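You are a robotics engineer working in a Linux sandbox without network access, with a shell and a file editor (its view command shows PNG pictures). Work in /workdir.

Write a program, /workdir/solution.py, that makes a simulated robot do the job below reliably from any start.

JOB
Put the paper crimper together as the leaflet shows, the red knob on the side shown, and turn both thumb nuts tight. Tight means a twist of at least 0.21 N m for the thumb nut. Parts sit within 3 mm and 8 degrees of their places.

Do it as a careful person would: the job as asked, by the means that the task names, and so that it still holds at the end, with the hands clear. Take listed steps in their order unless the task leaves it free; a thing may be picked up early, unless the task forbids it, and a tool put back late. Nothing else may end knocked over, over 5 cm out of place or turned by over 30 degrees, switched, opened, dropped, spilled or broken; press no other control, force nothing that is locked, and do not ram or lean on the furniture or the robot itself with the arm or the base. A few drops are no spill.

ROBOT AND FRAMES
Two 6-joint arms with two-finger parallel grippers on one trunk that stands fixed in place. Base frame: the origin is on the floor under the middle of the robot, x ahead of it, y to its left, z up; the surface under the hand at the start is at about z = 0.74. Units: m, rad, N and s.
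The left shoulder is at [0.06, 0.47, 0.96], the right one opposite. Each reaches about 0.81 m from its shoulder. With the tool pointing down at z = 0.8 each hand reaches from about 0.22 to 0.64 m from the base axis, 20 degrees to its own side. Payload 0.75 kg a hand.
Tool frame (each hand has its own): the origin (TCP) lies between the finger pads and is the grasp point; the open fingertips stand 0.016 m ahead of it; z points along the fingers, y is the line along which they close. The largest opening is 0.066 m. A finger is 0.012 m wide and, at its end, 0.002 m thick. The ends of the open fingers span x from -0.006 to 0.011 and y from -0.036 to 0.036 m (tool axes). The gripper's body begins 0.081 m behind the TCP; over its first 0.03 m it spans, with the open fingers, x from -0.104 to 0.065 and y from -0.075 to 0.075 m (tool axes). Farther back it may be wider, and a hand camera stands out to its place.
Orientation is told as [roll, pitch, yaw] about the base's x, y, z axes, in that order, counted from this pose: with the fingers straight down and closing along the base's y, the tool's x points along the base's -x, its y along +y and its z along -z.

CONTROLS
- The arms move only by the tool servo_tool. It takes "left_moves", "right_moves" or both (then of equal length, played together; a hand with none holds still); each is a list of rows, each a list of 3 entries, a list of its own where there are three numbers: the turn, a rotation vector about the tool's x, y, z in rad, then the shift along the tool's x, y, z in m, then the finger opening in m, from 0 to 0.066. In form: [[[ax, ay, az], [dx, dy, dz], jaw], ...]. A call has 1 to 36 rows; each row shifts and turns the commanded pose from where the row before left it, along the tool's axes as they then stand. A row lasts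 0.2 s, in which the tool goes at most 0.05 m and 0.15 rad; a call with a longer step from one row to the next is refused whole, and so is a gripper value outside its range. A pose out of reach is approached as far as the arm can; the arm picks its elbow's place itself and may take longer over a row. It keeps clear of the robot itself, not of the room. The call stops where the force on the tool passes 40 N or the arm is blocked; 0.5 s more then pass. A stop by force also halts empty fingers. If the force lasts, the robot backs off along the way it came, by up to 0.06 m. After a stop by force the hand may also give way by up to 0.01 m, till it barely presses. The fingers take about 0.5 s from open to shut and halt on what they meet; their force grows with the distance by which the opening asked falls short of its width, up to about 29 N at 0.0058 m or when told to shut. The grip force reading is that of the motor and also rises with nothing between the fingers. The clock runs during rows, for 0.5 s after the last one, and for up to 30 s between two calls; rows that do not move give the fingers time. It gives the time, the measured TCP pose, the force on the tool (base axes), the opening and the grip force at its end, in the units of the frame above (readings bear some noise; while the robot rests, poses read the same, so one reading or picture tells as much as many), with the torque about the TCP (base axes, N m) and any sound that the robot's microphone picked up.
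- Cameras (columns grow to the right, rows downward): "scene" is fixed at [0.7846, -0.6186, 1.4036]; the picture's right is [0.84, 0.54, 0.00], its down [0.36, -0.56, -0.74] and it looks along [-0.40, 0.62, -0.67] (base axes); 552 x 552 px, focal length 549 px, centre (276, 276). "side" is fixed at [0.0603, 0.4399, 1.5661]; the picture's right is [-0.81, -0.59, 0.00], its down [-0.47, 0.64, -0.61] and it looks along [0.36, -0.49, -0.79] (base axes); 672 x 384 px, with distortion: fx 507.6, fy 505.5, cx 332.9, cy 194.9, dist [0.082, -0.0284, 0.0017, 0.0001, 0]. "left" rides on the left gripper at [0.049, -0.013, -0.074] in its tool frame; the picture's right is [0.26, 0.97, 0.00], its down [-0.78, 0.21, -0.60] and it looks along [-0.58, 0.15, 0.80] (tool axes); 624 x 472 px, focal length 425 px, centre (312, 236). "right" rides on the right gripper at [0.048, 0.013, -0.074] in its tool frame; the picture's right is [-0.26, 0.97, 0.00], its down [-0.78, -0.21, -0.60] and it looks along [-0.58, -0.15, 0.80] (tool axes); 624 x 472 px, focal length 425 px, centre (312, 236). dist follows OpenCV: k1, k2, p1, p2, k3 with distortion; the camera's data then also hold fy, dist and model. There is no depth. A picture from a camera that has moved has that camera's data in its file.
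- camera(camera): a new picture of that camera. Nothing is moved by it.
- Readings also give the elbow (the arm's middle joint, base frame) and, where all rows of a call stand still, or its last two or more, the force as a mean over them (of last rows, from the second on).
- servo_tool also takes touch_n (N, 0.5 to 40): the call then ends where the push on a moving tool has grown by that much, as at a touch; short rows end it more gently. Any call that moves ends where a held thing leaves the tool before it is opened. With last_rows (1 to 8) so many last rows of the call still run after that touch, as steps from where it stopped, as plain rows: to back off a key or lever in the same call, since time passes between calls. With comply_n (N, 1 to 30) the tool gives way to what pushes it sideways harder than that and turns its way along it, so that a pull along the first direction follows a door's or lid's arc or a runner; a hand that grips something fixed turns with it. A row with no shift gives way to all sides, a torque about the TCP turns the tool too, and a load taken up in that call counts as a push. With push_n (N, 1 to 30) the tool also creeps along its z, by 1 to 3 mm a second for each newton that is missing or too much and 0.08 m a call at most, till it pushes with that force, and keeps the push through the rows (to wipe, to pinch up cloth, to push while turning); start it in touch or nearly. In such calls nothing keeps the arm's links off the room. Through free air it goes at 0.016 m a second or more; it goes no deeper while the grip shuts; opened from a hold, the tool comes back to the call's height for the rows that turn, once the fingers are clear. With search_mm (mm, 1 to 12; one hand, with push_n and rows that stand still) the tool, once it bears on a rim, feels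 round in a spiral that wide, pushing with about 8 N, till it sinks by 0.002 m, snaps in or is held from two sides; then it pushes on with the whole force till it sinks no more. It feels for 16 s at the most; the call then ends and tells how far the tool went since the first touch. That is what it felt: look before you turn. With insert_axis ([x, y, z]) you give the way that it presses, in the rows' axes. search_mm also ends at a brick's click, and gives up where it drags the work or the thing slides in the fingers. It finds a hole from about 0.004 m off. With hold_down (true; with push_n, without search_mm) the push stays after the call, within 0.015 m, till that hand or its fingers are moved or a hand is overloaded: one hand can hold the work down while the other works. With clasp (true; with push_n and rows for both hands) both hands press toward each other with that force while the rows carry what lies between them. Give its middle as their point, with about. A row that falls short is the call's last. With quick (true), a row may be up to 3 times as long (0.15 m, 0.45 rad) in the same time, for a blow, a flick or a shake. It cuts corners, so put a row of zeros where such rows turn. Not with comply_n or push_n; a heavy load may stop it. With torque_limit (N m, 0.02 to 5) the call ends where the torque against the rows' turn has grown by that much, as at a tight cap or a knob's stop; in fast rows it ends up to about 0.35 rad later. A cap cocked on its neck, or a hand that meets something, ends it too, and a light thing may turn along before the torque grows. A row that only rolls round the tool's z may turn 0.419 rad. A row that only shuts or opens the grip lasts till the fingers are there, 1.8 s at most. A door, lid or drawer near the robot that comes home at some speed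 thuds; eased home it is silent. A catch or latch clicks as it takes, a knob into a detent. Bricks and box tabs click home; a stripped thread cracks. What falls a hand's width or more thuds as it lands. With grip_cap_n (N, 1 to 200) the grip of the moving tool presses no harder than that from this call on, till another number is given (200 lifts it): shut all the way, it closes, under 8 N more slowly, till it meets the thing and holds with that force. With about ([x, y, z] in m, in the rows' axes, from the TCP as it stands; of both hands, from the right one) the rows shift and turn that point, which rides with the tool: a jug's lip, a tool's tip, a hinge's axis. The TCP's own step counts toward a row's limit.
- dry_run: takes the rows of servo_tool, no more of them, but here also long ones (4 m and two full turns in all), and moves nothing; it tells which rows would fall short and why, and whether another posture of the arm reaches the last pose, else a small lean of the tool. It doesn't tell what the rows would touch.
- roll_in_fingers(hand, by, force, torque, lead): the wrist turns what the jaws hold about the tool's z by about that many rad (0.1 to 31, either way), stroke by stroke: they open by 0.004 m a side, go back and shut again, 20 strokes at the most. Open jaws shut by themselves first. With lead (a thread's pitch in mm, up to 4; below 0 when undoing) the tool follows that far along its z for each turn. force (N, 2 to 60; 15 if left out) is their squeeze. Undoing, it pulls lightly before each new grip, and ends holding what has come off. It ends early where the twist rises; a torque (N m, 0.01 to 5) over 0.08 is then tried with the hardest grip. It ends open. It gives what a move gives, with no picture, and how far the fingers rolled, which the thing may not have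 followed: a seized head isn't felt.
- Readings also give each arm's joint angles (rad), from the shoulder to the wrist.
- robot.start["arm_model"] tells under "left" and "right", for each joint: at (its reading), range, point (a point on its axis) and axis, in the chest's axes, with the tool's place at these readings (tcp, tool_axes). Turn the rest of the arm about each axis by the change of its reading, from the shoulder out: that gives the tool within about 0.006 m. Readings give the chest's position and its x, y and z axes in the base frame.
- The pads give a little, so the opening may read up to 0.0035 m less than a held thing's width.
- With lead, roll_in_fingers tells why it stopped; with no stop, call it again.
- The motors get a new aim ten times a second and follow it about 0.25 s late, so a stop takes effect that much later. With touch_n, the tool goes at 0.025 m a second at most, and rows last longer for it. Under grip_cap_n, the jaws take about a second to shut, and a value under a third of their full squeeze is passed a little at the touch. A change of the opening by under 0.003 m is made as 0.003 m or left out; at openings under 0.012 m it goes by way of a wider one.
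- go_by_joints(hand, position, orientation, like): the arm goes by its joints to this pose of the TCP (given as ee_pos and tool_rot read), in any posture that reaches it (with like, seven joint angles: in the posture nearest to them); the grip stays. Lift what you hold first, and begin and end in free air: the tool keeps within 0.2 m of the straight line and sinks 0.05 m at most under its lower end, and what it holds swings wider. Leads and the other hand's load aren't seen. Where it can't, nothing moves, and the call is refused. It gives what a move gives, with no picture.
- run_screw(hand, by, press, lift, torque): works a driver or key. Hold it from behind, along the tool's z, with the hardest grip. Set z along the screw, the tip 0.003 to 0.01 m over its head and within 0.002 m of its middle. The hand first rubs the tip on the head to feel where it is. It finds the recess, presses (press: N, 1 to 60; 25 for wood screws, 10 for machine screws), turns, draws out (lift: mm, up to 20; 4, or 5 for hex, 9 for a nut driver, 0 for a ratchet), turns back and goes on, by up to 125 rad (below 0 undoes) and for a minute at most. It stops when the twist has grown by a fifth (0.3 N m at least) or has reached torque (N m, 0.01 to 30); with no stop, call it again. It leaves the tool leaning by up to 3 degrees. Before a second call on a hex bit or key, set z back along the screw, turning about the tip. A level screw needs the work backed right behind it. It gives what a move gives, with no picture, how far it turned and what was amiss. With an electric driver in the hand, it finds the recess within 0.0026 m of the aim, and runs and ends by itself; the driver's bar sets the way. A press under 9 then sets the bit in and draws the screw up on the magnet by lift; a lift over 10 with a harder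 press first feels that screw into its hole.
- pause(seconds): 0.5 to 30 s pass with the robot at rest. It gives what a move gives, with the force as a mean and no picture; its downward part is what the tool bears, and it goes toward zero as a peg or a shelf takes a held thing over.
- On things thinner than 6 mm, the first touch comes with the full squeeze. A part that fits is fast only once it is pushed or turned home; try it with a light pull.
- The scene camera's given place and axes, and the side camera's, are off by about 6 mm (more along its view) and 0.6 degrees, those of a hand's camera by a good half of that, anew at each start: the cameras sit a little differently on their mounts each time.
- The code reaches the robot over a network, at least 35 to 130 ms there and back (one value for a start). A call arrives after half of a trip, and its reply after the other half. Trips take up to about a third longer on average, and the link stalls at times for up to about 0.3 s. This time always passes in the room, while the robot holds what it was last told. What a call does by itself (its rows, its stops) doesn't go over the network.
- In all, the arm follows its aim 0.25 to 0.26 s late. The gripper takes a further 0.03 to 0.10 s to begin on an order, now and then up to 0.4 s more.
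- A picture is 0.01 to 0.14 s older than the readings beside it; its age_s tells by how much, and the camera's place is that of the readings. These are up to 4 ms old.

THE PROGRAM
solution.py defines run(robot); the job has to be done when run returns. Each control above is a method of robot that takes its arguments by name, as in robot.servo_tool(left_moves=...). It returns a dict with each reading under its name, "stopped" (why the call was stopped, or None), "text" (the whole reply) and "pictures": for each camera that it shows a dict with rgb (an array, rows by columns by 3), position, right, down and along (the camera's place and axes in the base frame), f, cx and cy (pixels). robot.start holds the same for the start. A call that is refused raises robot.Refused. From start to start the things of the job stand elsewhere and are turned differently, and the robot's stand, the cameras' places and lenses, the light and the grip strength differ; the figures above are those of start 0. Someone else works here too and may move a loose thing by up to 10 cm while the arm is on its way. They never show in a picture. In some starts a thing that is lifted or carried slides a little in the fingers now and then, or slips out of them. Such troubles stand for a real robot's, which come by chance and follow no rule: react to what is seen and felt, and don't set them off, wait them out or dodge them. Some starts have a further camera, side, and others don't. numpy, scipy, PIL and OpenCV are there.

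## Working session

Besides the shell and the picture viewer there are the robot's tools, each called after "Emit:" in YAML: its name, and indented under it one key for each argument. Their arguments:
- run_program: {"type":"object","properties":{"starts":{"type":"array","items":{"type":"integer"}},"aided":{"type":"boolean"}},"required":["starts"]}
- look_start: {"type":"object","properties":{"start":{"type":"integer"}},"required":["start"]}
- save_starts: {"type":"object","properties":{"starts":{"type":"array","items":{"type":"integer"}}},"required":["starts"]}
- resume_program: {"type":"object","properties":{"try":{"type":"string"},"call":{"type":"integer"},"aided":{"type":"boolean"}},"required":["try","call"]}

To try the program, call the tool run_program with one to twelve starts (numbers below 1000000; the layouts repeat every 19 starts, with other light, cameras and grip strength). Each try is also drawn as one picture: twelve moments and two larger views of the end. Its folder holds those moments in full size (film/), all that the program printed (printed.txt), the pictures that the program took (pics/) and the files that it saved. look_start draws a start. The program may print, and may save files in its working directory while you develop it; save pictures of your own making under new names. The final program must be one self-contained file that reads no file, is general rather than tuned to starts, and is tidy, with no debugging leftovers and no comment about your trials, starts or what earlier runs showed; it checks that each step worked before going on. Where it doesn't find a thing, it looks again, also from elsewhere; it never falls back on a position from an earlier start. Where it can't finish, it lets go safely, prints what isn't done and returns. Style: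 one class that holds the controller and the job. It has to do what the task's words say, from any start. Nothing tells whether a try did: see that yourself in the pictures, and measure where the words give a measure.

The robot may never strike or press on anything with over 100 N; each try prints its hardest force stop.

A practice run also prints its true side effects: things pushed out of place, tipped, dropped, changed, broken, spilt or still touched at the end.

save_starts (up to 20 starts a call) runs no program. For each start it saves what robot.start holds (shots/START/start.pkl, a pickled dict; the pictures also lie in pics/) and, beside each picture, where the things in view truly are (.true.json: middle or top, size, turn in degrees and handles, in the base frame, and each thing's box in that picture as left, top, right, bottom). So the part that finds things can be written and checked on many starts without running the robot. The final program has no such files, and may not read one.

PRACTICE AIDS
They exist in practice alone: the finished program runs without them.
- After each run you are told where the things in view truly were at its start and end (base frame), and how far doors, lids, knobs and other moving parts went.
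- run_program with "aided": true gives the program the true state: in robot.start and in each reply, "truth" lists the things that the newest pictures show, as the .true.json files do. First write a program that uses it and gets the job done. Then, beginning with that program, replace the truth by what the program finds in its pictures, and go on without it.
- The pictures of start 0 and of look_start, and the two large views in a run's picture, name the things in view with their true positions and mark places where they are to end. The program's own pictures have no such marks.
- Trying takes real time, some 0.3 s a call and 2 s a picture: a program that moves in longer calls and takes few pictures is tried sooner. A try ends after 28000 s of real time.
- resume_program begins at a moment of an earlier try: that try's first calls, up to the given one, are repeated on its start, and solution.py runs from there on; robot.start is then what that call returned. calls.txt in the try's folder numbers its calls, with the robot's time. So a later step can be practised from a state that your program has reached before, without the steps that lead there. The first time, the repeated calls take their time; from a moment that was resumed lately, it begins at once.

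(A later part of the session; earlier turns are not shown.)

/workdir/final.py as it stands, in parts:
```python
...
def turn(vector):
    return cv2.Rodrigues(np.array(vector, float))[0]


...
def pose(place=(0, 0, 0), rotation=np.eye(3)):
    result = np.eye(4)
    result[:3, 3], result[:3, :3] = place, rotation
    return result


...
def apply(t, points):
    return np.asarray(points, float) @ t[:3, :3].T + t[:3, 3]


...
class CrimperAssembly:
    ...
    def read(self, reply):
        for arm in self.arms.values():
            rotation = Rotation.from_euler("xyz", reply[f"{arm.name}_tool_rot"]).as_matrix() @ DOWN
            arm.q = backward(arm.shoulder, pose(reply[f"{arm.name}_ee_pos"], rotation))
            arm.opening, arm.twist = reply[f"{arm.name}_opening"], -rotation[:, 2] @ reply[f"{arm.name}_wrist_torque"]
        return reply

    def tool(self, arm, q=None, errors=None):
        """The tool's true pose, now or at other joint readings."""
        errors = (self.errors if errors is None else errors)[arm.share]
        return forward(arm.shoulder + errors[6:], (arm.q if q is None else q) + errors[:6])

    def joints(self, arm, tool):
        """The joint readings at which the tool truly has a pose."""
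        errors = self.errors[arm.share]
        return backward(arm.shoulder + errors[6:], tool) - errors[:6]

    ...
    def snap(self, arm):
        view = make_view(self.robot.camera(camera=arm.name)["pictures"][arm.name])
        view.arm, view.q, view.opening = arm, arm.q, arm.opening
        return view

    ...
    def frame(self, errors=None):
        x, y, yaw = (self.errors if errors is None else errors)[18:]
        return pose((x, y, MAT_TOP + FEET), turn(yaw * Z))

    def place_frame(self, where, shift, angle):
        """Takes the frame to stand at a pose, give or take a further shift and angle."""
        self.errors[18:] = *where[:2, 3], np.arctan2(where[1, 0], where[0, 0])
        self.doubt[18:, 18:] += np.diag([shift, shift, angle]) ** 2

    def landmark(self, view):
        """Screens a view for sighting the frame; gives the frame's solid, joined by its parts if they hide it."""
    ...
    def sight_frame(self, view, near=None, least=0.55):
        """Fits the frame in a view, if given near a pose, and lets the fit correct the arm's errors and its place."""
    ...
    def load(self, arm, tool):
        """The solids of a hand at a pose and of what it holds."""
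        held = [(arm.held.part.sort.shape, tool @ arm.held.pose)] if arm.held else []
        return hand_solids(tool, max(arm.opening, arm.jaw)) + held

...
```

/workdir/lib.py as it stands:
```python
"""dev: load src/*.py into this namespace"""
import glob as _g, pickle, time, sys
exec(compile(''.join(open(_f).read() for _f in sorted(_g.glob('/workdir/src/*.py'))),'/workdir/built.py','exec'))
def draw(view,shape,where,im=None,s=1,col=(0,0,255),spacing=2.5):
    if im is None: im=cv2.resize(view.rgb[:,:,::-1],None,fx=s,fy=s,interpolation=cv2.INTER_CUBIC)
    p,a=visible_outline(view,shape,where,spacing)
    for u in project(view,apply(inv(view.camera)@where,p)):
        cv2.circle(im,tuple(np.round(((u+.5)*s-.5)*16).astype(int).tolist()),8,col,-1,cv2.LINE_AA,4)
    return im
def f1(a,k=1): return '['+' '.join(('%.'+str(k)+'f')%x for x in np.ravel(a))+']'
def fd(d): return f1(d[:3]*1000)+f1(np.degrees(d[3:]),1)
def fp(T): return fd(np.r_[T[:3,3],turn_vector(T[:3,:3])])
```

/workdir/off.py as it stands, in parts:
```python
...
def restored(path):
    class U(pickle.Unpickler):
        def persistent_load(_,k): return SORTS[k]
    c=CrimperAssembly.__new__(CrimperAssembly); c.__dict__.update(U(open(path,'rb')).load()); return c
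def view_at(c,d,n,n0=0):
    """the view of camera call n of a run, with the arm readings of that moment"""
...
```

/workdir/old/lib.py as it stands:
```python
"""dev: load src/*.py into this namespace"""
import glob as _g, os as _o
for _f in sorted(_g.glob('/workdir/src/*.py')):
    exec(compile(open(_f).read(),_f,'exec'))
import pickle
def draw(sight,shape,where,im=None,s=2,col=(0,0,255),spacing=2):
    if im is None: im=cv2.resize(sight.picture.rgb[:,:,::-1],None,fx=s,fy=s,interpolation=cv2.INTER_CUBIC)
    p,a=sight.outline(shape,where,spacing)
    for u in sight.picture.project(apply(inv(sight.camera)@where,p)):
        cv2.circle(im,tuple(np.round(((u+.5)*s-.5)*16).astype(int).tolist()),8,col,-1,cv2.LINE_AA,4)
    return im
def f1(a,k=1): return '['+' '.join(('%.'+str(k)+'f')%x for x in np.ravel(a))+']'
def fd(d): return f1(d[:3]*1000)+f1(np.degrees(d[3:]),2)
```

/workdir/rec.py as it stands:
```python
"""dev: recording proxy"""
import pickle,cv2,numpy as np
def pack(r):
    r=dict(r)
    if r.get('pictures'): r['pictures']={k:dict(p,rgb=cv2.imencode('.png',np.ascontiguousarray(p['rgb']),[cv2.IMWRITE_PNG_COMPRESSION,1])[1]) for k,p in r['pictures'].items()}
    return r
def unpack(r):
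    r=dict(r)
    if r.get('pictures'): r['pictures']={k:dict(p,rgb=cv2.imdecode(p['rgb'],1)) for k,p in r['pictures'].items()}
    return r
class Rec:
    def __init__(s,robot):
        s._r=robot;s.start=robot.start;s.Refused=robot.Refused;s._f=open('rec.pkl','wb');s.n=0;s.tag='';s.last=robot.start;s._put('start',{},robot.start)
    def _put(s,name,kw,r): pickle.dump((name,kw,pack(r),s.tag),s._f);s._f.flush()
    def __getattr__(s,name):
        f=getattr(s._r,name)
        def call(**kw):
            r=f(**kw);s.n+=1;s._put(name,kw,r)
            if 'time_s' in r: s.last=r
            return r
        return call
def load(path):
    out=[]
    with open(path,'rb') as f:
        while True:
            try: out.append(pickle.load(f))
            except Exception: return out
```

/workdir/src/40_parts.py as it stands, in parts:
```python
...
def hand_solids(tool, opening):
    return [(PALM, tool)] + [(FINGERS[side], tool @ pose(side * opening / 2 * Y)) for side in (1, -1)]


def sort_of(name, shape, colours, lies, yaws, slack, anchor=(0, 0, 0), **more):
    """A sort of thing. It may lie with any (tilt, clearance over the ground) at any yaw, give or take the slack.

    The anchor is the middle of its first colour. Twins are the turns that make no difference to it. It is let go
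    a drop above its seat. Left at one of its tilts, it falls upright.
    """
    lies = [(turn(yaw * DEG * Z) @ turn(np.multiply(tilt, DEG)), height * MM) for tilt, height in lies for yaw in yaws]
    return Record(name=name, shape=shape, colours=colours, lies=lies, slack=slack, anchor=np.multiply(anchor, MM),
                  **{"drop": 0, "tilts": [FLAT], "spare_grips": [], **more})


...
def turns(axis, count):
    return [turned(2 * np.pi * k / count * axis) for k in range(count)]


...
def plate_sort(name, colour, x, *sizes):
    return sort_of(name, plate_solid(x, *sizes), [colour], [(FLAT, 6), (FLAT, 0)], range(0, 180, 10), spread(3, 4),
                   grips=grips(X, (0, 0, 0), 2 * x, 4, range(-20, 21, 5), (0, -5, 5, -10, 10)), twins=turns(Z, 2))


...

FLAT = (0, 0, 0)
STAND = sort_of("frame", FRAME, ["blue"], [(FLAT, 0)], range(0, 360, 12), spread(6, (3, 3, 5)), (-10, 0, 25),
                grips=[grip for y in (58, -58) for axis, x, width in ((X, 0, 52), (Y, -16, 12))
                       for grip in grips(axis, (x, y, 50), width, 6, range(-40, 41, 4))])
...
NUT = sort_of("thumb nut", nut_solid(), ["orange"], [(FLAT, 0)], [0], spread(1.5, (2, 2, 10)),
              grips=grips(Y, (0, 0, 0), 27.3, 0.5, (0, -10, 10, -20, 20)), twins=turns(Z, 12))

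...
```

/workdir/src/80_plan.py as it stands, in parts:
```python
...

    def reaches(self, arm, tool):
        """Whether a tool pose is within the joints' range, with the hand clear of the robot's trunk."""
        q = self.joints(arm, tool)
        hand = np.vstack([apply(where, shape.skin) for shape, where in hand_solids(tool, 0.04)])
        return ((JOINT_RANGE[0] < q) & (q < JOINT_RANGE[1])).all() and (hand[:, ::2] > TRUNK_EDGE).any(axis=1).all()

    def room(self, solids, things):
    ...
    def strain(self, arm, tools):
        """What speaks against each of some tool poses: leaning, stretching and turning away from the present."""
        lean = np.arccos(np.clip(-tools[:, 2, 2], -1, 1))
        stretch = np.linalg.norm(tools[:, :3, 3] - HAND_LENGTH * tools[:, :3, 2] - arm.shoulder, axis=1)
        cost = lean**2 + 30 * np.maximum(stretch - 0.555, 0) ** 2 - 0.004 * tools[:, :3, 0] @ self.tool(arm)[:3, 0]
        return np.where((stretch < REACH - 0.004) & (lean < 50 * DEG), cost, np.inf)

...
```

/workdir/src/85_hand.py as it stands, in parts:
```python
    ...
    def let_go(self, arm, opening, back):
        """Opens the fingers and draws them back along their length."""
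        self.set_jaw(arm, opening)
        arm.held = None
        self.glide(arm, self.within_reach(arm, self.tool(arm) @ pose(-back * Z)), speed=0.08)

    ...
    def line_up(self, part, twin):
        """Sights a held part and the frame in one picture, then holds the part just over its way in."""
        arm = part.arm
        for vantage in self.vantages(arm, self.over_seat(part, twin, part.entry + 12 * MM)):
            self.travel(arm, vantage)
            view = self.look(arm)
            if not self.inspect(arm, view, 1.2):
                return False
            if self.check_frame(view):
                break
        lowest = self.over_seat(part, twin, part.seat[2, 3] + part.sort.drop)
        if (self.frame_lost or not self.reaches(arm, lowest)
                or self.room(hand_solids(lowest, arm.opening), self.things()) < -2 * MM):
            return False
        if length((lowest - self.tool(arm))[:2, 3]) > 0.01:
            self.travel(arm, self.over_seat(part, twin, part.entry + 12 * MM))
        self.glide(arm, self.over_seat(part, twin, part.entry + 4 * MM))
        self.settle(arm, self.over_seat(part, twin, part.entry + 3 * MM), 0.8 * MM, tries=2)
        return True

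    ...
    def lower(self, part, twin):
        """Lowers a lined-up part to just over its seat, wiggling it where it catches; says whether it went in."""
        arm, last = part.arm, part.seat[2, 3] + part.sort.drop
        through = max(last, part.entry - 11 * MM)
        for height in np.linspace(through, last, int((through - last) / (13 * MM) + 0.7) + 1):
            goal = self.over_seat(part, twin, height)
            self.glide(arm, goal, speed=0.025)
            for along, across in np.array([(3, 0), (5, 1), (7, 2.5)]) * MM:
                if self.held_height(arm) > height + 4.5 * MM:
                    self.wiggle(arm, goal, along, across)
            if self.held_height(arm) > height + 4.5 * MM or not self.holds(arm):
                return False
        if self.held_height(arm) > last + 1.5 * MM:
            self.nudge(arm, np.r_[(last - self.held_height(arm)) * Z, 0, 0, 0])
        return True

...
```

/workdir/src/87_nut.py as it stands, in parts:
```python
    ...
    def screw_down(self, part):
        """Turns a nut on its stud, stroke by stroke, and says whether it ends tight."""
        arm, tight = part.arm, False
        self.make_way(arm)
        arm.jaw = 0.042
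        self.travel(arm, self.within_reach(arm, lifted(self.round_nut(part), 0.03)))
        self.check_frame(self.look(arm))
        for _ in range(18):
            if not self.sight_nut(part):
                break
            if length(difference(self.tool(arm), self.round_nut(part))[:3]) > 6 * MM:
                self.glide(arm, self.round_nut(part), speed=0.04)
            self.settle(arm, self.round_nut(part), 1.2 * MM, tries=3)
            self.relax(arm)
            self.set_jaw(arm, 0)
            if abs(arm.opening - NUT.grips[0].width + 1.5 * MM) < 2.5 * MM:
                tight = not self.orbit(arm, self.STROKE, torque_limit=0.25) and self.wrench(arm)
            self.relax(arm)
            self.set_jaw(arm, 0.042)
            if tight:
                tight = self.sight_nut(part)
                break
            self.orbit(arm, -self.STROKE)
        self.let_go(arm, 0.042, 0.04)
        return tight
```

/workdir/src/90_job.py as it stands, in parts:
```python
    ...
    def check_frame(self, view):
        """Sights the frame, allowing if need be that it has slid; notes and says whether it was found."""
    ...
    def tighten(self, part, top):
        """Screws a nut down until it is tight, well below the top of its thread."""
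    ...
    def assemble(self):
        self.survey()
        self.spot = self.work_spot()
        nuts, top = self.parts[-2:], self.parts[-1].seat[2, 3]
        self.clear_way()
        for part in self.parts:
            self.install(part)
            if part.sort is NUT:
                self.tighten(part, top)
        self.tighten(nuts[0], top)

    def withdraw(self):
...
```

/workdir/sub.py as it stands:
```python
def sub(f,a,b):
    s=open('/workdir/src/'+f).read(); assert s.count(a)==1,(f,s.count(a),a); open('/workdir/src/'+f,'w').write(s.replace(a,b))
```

```bash
cd /workdir && cat > tw.py <<'E'
"""dev: twist readings in each wrench of some runs"""
from off import *
for d in sorted(sum((glob.glob('runs/%s*'%k) for k in sys.argv[1:]),[])):
    L=open(d+'/log.txt').read().split('\n'); R=None
    for i,l in enumerate(L):
        if ' wrench ' in l:
            R=R or load(d+'/rec.pkl'); b=int(l.split()[0]); a=int(L[i-1].split()[0]) if 'orbit' in L[i-1] else int(L[i-2].split()[0]); side='left' if l.split()[3]=='l' else 'right'
            t=''
            for _,_,r,_ in R[a:b+1]:
                rot=Rotation.from_euler('xyz',r[side+'_tool_rot']).as_matrix()@DOWN
                t+=' %d'%round(-100*rot[:,2]@r[side+'_wrist_torque'])+('*' if r[side+'_opening']>.026 else '')
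            print(d[5:],b,side[0],l.split()[-1][0],'%.0f'%np.degrees(R[b][2][side+'_joint angles'][6]-R[a][2][side+'_joint angles'][6]),t)
E
./py tw.py 040 039
```

```text
039_start23 452 l T -14  -23 -16 17 31 29 28 28 26 31 33 35 37
039_start23 580 r T 7  -31 -15 21 28 36 32 36 31 36 35
039_start23 599 l T -2  -22 -14 22 35 38
040_start30 382 l T -8  -25 -20 21 28 27 30 24 36 36
040_start30 521 r T 7  -27 -19 16 28 38 27 38 31 37 39
040_start30 540 l T -2  -5 1 29 39 40
040_start31 419 l T -34  -17 -11 22 23 22 23 25 27 25 26 32 29 37 24 33 26 31 34 31 3 31 32 45 37
040_start31 557 r F 49  -5 -4 9 3 5 4 3 1 9 7 10 7 4 5 4 8 5 4 7 8 6 2 9 6 5 8 6 7 7 10 11
040_start31 590 r T 34  -11* -7* 14* 13* 23* 25* 28* 28* 13* 25* 20* 17* 19* 12* 16* 1* 2 6 7 16 21 31 38 41
040_start31 615 l T -7  -27 -17 11 30 31 34 28 35 39
040_start33 383 l T -7  -26 -19 8 31 34 29 30 36 36
040_start33 518 r T 7  -27 -17 19 25 32 36 26 35 35
040_start33 539 l T -4  -30 -18 23 33 31 42 37
040_start34 379 l T -8  -31 -19 18 36 31 34 35 31 37 37
040_start34 502 r T 7  -23 -22 22 29 33 32 36 36
040_start34 529 l T -7  -28 -22 21 32 35 34 39 33 44 41
040_start35 389 l T -5  -34 -23 7 38 31 32 35 36
040_start35 510 r T 5  -25 -21 17 34 37 33 37 38
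040_start35 532 l T -2  -36 -29 12 35 32 49 39
040_start39 380 l T -12  -28 -18 19 30 30 33 31 33 33 37 37
040_start39 496 r T 5  -28 -21 20 29 35 33 38 37
040_start39 522 l T -6  -29 -24 20 30 33 35 32 43 37
040_start48 453 l T -25  -18 -11 13 27 24 28 30 33 31 35 27 35 30 35 30 31 35 27 39 32 42 34
040_start48 593 r F 48  -27 -18 2 4 8 5 4 4 3 6 5 6 3 11 4 6 8 11 9 9 10 8 10 14 14 17 18 14 17 23 22
040_start48 626 r T 34  -22* -15* 22* 29* 30* 25* 20* 27* 20* 19* 16* 16* 16* 10* 0 7 10 9 12 21 27 29 36 36
040_start48 649 l T -4  -3 3 28 29 39 34
```

```bash
cd /workdir && cat > e.py <<'E'
from off import *
d='runs/040_start48'
c=restored(d+'/state_298.pkl'); p=c.parts[8]; a=p.arm
R=load(d+'/rec.pkl')
for n in (307,324,341,345): c.read(R[n][2]); print(f1(a.q,2))
E
./py e.py; grep -h "wiggle\|lower" runs/040_*/log.txt | awk '{printf "%s ", $3=="wiggle"?"W":$4 ($NF=="True"?"":"!") " |"}' | tr '|' '\n' | sort | uniq -c
```

```text
[-0.85 0.85 0.75 -0.03 1.54 -2.91]
[-0.84 0.83 0.77 -0.05 1.53 -2.90]
[-0.84 0.85 0.74 -0.06 1.55 -2.90]
[-0.83 0.87 0.74 -0.07 1.55 -2.90]
      1  
      1  W W W W bridge.l 
      1  W W W thumb.l 
      1  W W W thumb.r! 
      1  W W bridge.l 
      1  W W feed.l 
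      1  W W nylon.l 
      1  W W nylon.r 
      2  W W plain.r 
      1  W W thumb.r 
      2  W brass.l 
      5  W brass.r 
      1  W bridge.l 
      1  W knob.r 
      2  W nylon.l 
      1  W nylon.r 
      3  W plain.r 
      3  W thumb.r 
      5  brass.l 
      2  brass.r 
      4  bridge.l 
      5  feed.l 
      6  knob.r 
      4  nylon.l 
      5  nylon.r 
      2  plain.r 
      6  thumb.l 
      3  thumb.r 
      1 feed.l 
```

```bash
cd /workdir && awk '$1>=385 && $1<=413' runs/040_start33/log.txt | grep -v " plan \|hover" | cut -c1-130 | tail -28; grep -h -A4 "inspect . *1.2000" runs/040_*/log.txt | grep "sight_frame" | awk '{print $5,$6}' | sort | head -12 | tr '\n' ';'
```

```text
 397   661   set_jaw r 0 -> True 25.8
 398   662   glide r [431 -301 805] -> True [-0.3 -0.9 1.5][0.3 -0.2 -0.1]
 399   662   inspect r  2.5000 -> True [3.1 -0.1 15.6][179.9 0.6 -0.5]
 399   662     fit m0.93 n258 [-0.3 0.1 -0.9][-0.1 -0.3 -0.4] f0.94 s0.96
 399   662  >insert thumb.r [0 0 0]
 400   667    travel r [485 -87 922] -> True [-0.4 -0.6 0.6][0.1 -0.1 -0.2]
 401   667    inspect r  1.2000 -> True [3.1 -0.0 15.1][179.9 0.6 -0.6]
 401   667      fit m0.53 n257 [0.0 -0.0 0.5][-0.0 -0.0 0.0] f0.96 s0.96
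 401   667    sight_frame  -> None 
 401   667    sight_frame  -> None 
 402   669    travel r [439 -106 922] -> True [-0.5 -0.4 -0.2][0.3 0.1 0.0]
 403   669    inspect r  1.2000 -> True [3.3 0.0 14.8][179.8 0.5 -0.7]
 403   669      fit m0.55 n260 [0.2 -0.0 0.3][-0.0 -0.1 0.0] f0.97 s0.96
 403   669    sight_frame  -> None 
 403   669    sight_frame  -> None 
 404   671    travel r [420 -87 922] -> True [0.6 -0.0 0.1][-0.0 -0.2 0.0]
 405   671    inspect r  1.2000 -> True [3.3 0.0 14.8][179.8 0.5 -0.7]
 405   671      fit m0.54 n260 [0.0 -0.0 0.1][0.0 -0.0 0.0] f0.96 s0.96
 405   671    sight_frame  -> m0.65 n219 [3.6 0.8 -0.1][-0.0 0.0 2.5] 
 406   673    travel r [459 -72 901] -> True [0.4 1.9 2.5][0.6 -0.4 0.2]
 407   674    glide r [459 -72 893] -> True [-0.5 1.2 0.0][0.1 0.0 -0.1]
 409   676    settle r [459 -72 892] 0.0008 -> False [-1.2 0.2 -3.9][-0.3 0.3 -0.1]
 409   676   line_up thumb.r [0 0 0] -> True 
 410   677    glide r [459 -72 880] -> True [-1.2 -0.8 -7.7][-0.3 0.4 0.3]
 411   683    wiggle r [459 -72 880] 0.0030 0.0000 -> True [-1.4 0.1 -7.7][-0.7 0.1 0.1]
 412   688    wiggle r [459 -72 880] 0.0050 0.0010 -> True [-1.9 0.3 -7.7][-0.4 0.3 0.0]
 413   694    wiggle r [459 -72 880] 0.0070 0.0025 -> True [-2.6 1.1 -7.7][-0.5 0.5 -0.1]
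 413   694   lower thumb.r [0 0 0] -> False 
None ;None ;None ;None ;None ;None ;None ;None ;None ;m0.56 n240;m0.57 n264;m0.59 n205;
```

```bash
cd /workdir && ls runs/040_start33/*.pkl | tr '\n' ' '; cat > e.py <<'E'
from off import *
d='runs/040_start33'; ims=[]
S=sorted(int(x.split('_')[-1][:-4]) for x in glob.glob(d+'/state_*.pkl')); s=max(x for x in S if x<400)
for n in (401,403,405,418):
    c=restored(d+'/state_%d.pkl'%s); v=view_at(c,d,n); a=c.arms[-1]; p=c.parts[9]; p.pose=None
    a.held=Record(part=p,pose=pose(np.array([3.1,0,15.6])*MM,turn(np.array([179.9,.6,-.6])*DEG)),width=.026)
    print(n,f1(c.errors[18:]*[1000,1000,57.3]),end=' ')
    c.errors[18:]=.4368,-.0123,3.2*DEG; c.place_frame(c.frame(),2*MM,.01)
    f=c.sight_frame(v,least=0); print(f and ('%.2f'%f.match,f.count,fd(f.twist)),c.landmark(v) is FRAME)
    im=draw(v,c.landmark(v),c.frame()); ims.append(im)
cv2.imwrite('v/a.png',np.vstack([np.hstack(ims[:2]),np.hstack(ims[2:])]))
E
./py e.py
```

```text
runs/040_start33/rec.pkl runs/040_start33/state_107.pkl runs/040_start33/state_132.pkl runs/040_start33/state_155.pkl runs/040_start33/state_176.pkl runs/040_start33/state_207.pkl runs/040_start33/state_230.pkl runs/040_start33/state_250.pkl runs/040_start33/state_26.pkl runs/040_start33/state_271.pkl runs/040_start33/state_289.pkl runs/040_start33/state_388.pkl runs/040_start33/state_426.pkl runs/040_start33/state_45.pkl runs/040_start33/state_523.pkl runs/040_start33/state_62.pkl 401 [433.4 -13.1 0.7] ('0.45', 259, '[-0.0 0.1 0.0][-0.0 0.0 -1.0]') False
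403 [433.4 -13.1 0.7] ('0.45', 217, '[-1.4 0.1 0.1][-0.0 -0.0 -0.1]') False
405 [433.4 -13.1 0.7] ('0.64', 215, '[0.2 0.1 -0.1][-0.0 0.0 -0.0]') False
418 [433.4 -13.1 0.7] ('0.85', 211, '[-0.0 -0.2 0.2][0.0 -0.0 -0.1]') False
```

View /workdir/v/a.png

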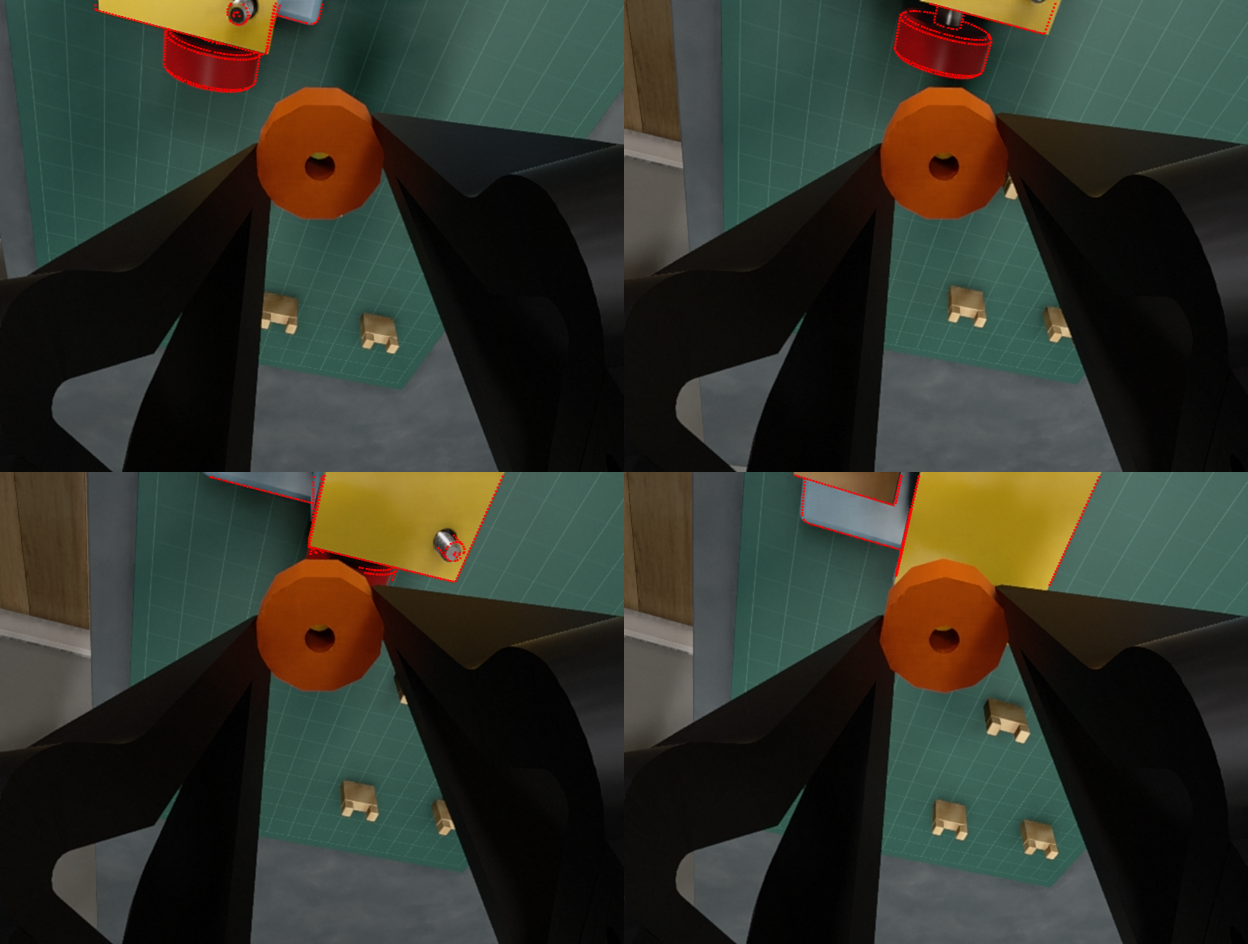

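```bash
cd /workdir && cat > e.py <<'E'
from sub import sub
sub('80_plan.py','''    def reaches(self, arm, tool):
        """Whether a tool pose is within the joints' range, with the hand clear of the robot's trunk."""
        q = self.joints(arm, tool)
        hand = np.vstack([apply(where, shape.skin) for shape, where in hand_solids(tool, 0.04)])
        return ((JOINT_RANGE[0] < q) & (q < JOINT_RANGE[1])).all() and (hand[:, ::2] > TRUNK_EDGE).any(axis=1).all()
''','''    def reaches(self, arm, tool, give=0.0):
        """Whether a tool pose is within the joints' range, or nearly, with the hand clear of the robot's trunk."""
        q = self.joints(arm, tool)
        hand = np.vstack([apply(where, shape.skin) for shape, where in hand_solids(tool, 0.04)])
        return np.abs(np.clip(q, *JOINT_RANGE) - q).max() <= give and (hand[:, ::2] > TRUNK_EDGE).any(axis=1).all()
''')
sub('80_plan.py','''leaning, stretching and turning away from the present."""
        lean = np.arccos(np.clip(-tools[:, 2, 2], -1, 1))
        stretch = np.linalg.norm(tools[:, :3, 3] - HAND_LENGTH * tools[:, :3, 2] - arm.shoulder, axis=1)
        cost = lean**2 + 30 * np.maximum(stretch - 0.555, 0) ** 2 - 0.004 * tools[:, :3, 0] @ self.tool(arm)[:3, 0]
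''','''leaning, stretching and a camera that looks back."""
        lean = np.arccos(np.clip(-tools[:, 2, 2], -1, 1))
        wrists = tools[:, :3, 3] - HAND_LENGTH * tools[:, :3, 2] - arm.shoulder
        stretch = np.linalg.norm(wrists, axis=1)
        cost = lean**2 + 30 * np.maximum(stretch - 0.555, 0) ** 2 + 0.02 * (tools[:, :3, 0] * wrists).sum(axis=1)
''')
sub('85_hand.py','''        if (self.frame_lost or not self.reaches(arm, lowest)
''','''        if (self.frame_lost or not self.reaches(arm, lowest, give=0.05)
''')
sub('85_hand.py','for along, across in np.array([(3, 0), (5, 1), (7, 2.5)]) * MM:','for along, across in np.multiply(part.sort.wiggles, MM):')
sub('40_parts.py','''It is let go
    a drop above its seat. Left at one of its tilts, it falls upright.''','''Where it
    catches it is wiggled by so many mm along and across the rollers, and it is let go a drop above its seat.
    Left at one of its tilts, it falls upright.''')
sub('40_parts.py','''**{"drop": 0, "tilts": [FLAT], "spare_grips": [], **more})''','''**{"wiggles": IN_SLOT, "drop": 0, "tilts": [FLAT], "spare_grips": [], **more})''')
sub('40_parts.py''',''', twins=turns(Z, 2))''',''', twins=turns(Z, 2),
                   wiggles=ON_PIN)''')
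sub('40_parts.py','''twins=turns(Z, 12))''','''twins=turns(Z, 12), wiggles=ON_PIN)''')
sub('40_parts.py','''FLAT = (0, 0, 0)
''','''FLAT = (0, 0, 0)
IN_SLOT, ON_PIN = [(3, 0), (5, 1), (7, 2.5)], [(3, 1.5), (4.5, 3), (6.5, 4)]
''')
sub('87_nut.py','''        self.let_go(arm, 0.042, 0.04)
        return tight''','''        self.let_go(arm, 0.042, 0.04)
        self.check_frame(self.snap(arm))
        return tight''')
sub('90_job.py','''        self.tighten(nuts[0], top)
''','''        for nut in nuts:
            self.tighten(nut, top)
''')
E
./py e.py; ./build dev; ./py t.py 2>&1 | grep -v "^   [a-z]*\.[lr] .* c[-0]" | cut -c1-140
```

```text
1554 lines
1 [592 -19] -> [445 -15] 0.565 0s 
    frame r w12 lean 20 y-58| 0.02 0.06 0.01 -0.01 0.17 0.05 0.03 0.61 0.00 0.00
4 [493 73] -> [420 0] 0.558 1s 
    frame l w12 lean 0 y58| -0.01 0.07 0.00 -0.01 0.04 0.03 0.04 0.04 -0.02 -0.01
5 [531 33] -> [435 -15] 0.558 1s 
    frame l w12 lean 4 y58| 0.01 0.06 0.00 -0.02 0.05 0.05 0.04 0.11 -0.01 -0.01
7 [531 73] -> [435 -15] 0.558 0s 
    frame l w12 lean 0 y58| 0.01 0.05 -0.00 -0.01 0.07 0.05 0.03 0.11 -0.01 -0.01
8 [535 28] -> [435 -15] 0.558 0s 
    frame l w12 lean 8 y58| 0.01 0.06 -0.00 -0.01 0.05 0.04 0.03 0.11 -0.01 -0.01
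9 [483 -20] -> [435 -15] 0.558 0s 
    frame r w12 lean 0 y-58| 0.07 0.37 0.00 -0.01 0.02 0.05 0.04 0.10 -0.01 -0.01
10 [589 -20] -> [445 -15] 0.565 0s 
    frame r w12 lean 20 y-58| 0.02 0.07 0.00 -0.01 0.12 0.05 0.03 0.74 -0.00 0.00
12 [490 79] -> [415 5] 0.559 1s 
    frame l w12 lean 0 y58| -0.01 0.04 -0.01 -0.02 0.04 0.03 0.04 0.02 -0.02 -0.01
13 [533 27] -> [435 -15] 0.558 0s 
    frame l w12 lean 4 y58| 0.01 0.06 -0.01 -0.02 0.05 0.04 0.03 0.11 -0.01 -0.01
17 [536 76] -> [435 -15] 0.558 0s 
    frame l w12 lean 4 y58| 0.01 0.06 -0.01 -0.00 0.08 0.05 0.03 0.11 -0.01 -0.01
18 [480 76] -> [410 10] 0.559 1s 
    frame l w12 lean 0 y58| -0.01 0.05 -0.02 -0.01 0.04 0.03 0.03 0.02 -0.02 -0.01
```

```bash
cd /workdir && ls && cat build && wc -l src/*.py
```

```text
STATE
__pycache__
armdata.pkl
bak
build
col.pkl
colstat.py
dev.py
devrun.py
e.py
final.py
fits.py
full.py
lagdata.py
lg
lib.py
mont.py
mounts.pkl
moved.py
off.py
old
pics
plot.py
py
rec.py
runs
shots
solution.py
src
start0
sub.py
t.py
t2.py
t3.py
t_find.py
t_sur.py
tr.py
tw.py
v
views.pkl
zoom.py
#!/bin/bash
# build: src/*.py -> final.py (and solution.py with argument "go")
cd /workdir; cat src/*.py > final.py
python - <<'P'
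import ast
s=open('/workdir/final.py').read(); ast.parse(s)
for i,l in enumerate(s.split('\n')):
    if len(l)>120: print('long',i+1,len(l))
print(len(s.split('\n')),'lines')
P
[ "$1" = go ] && cp final.py solution.py
[ "$1" = dev ] && cp full.py solution.py
true
   15 src/00_head.py
   95 src/10_geom.py
  103 src/20_shape.py
  150 src/30_fit.py
   78 src/35_colour.py
  136 src/40_parts.py
   45 src/50_kin.py
  119 src/60_arm.py
   91 src/70_see.py
   90 src/75_find.py
  121 src/80_plan.py
  218 src/85_hand.py
   66 src/87_nut.py
  226 src/90_job.py
 1553 total
```

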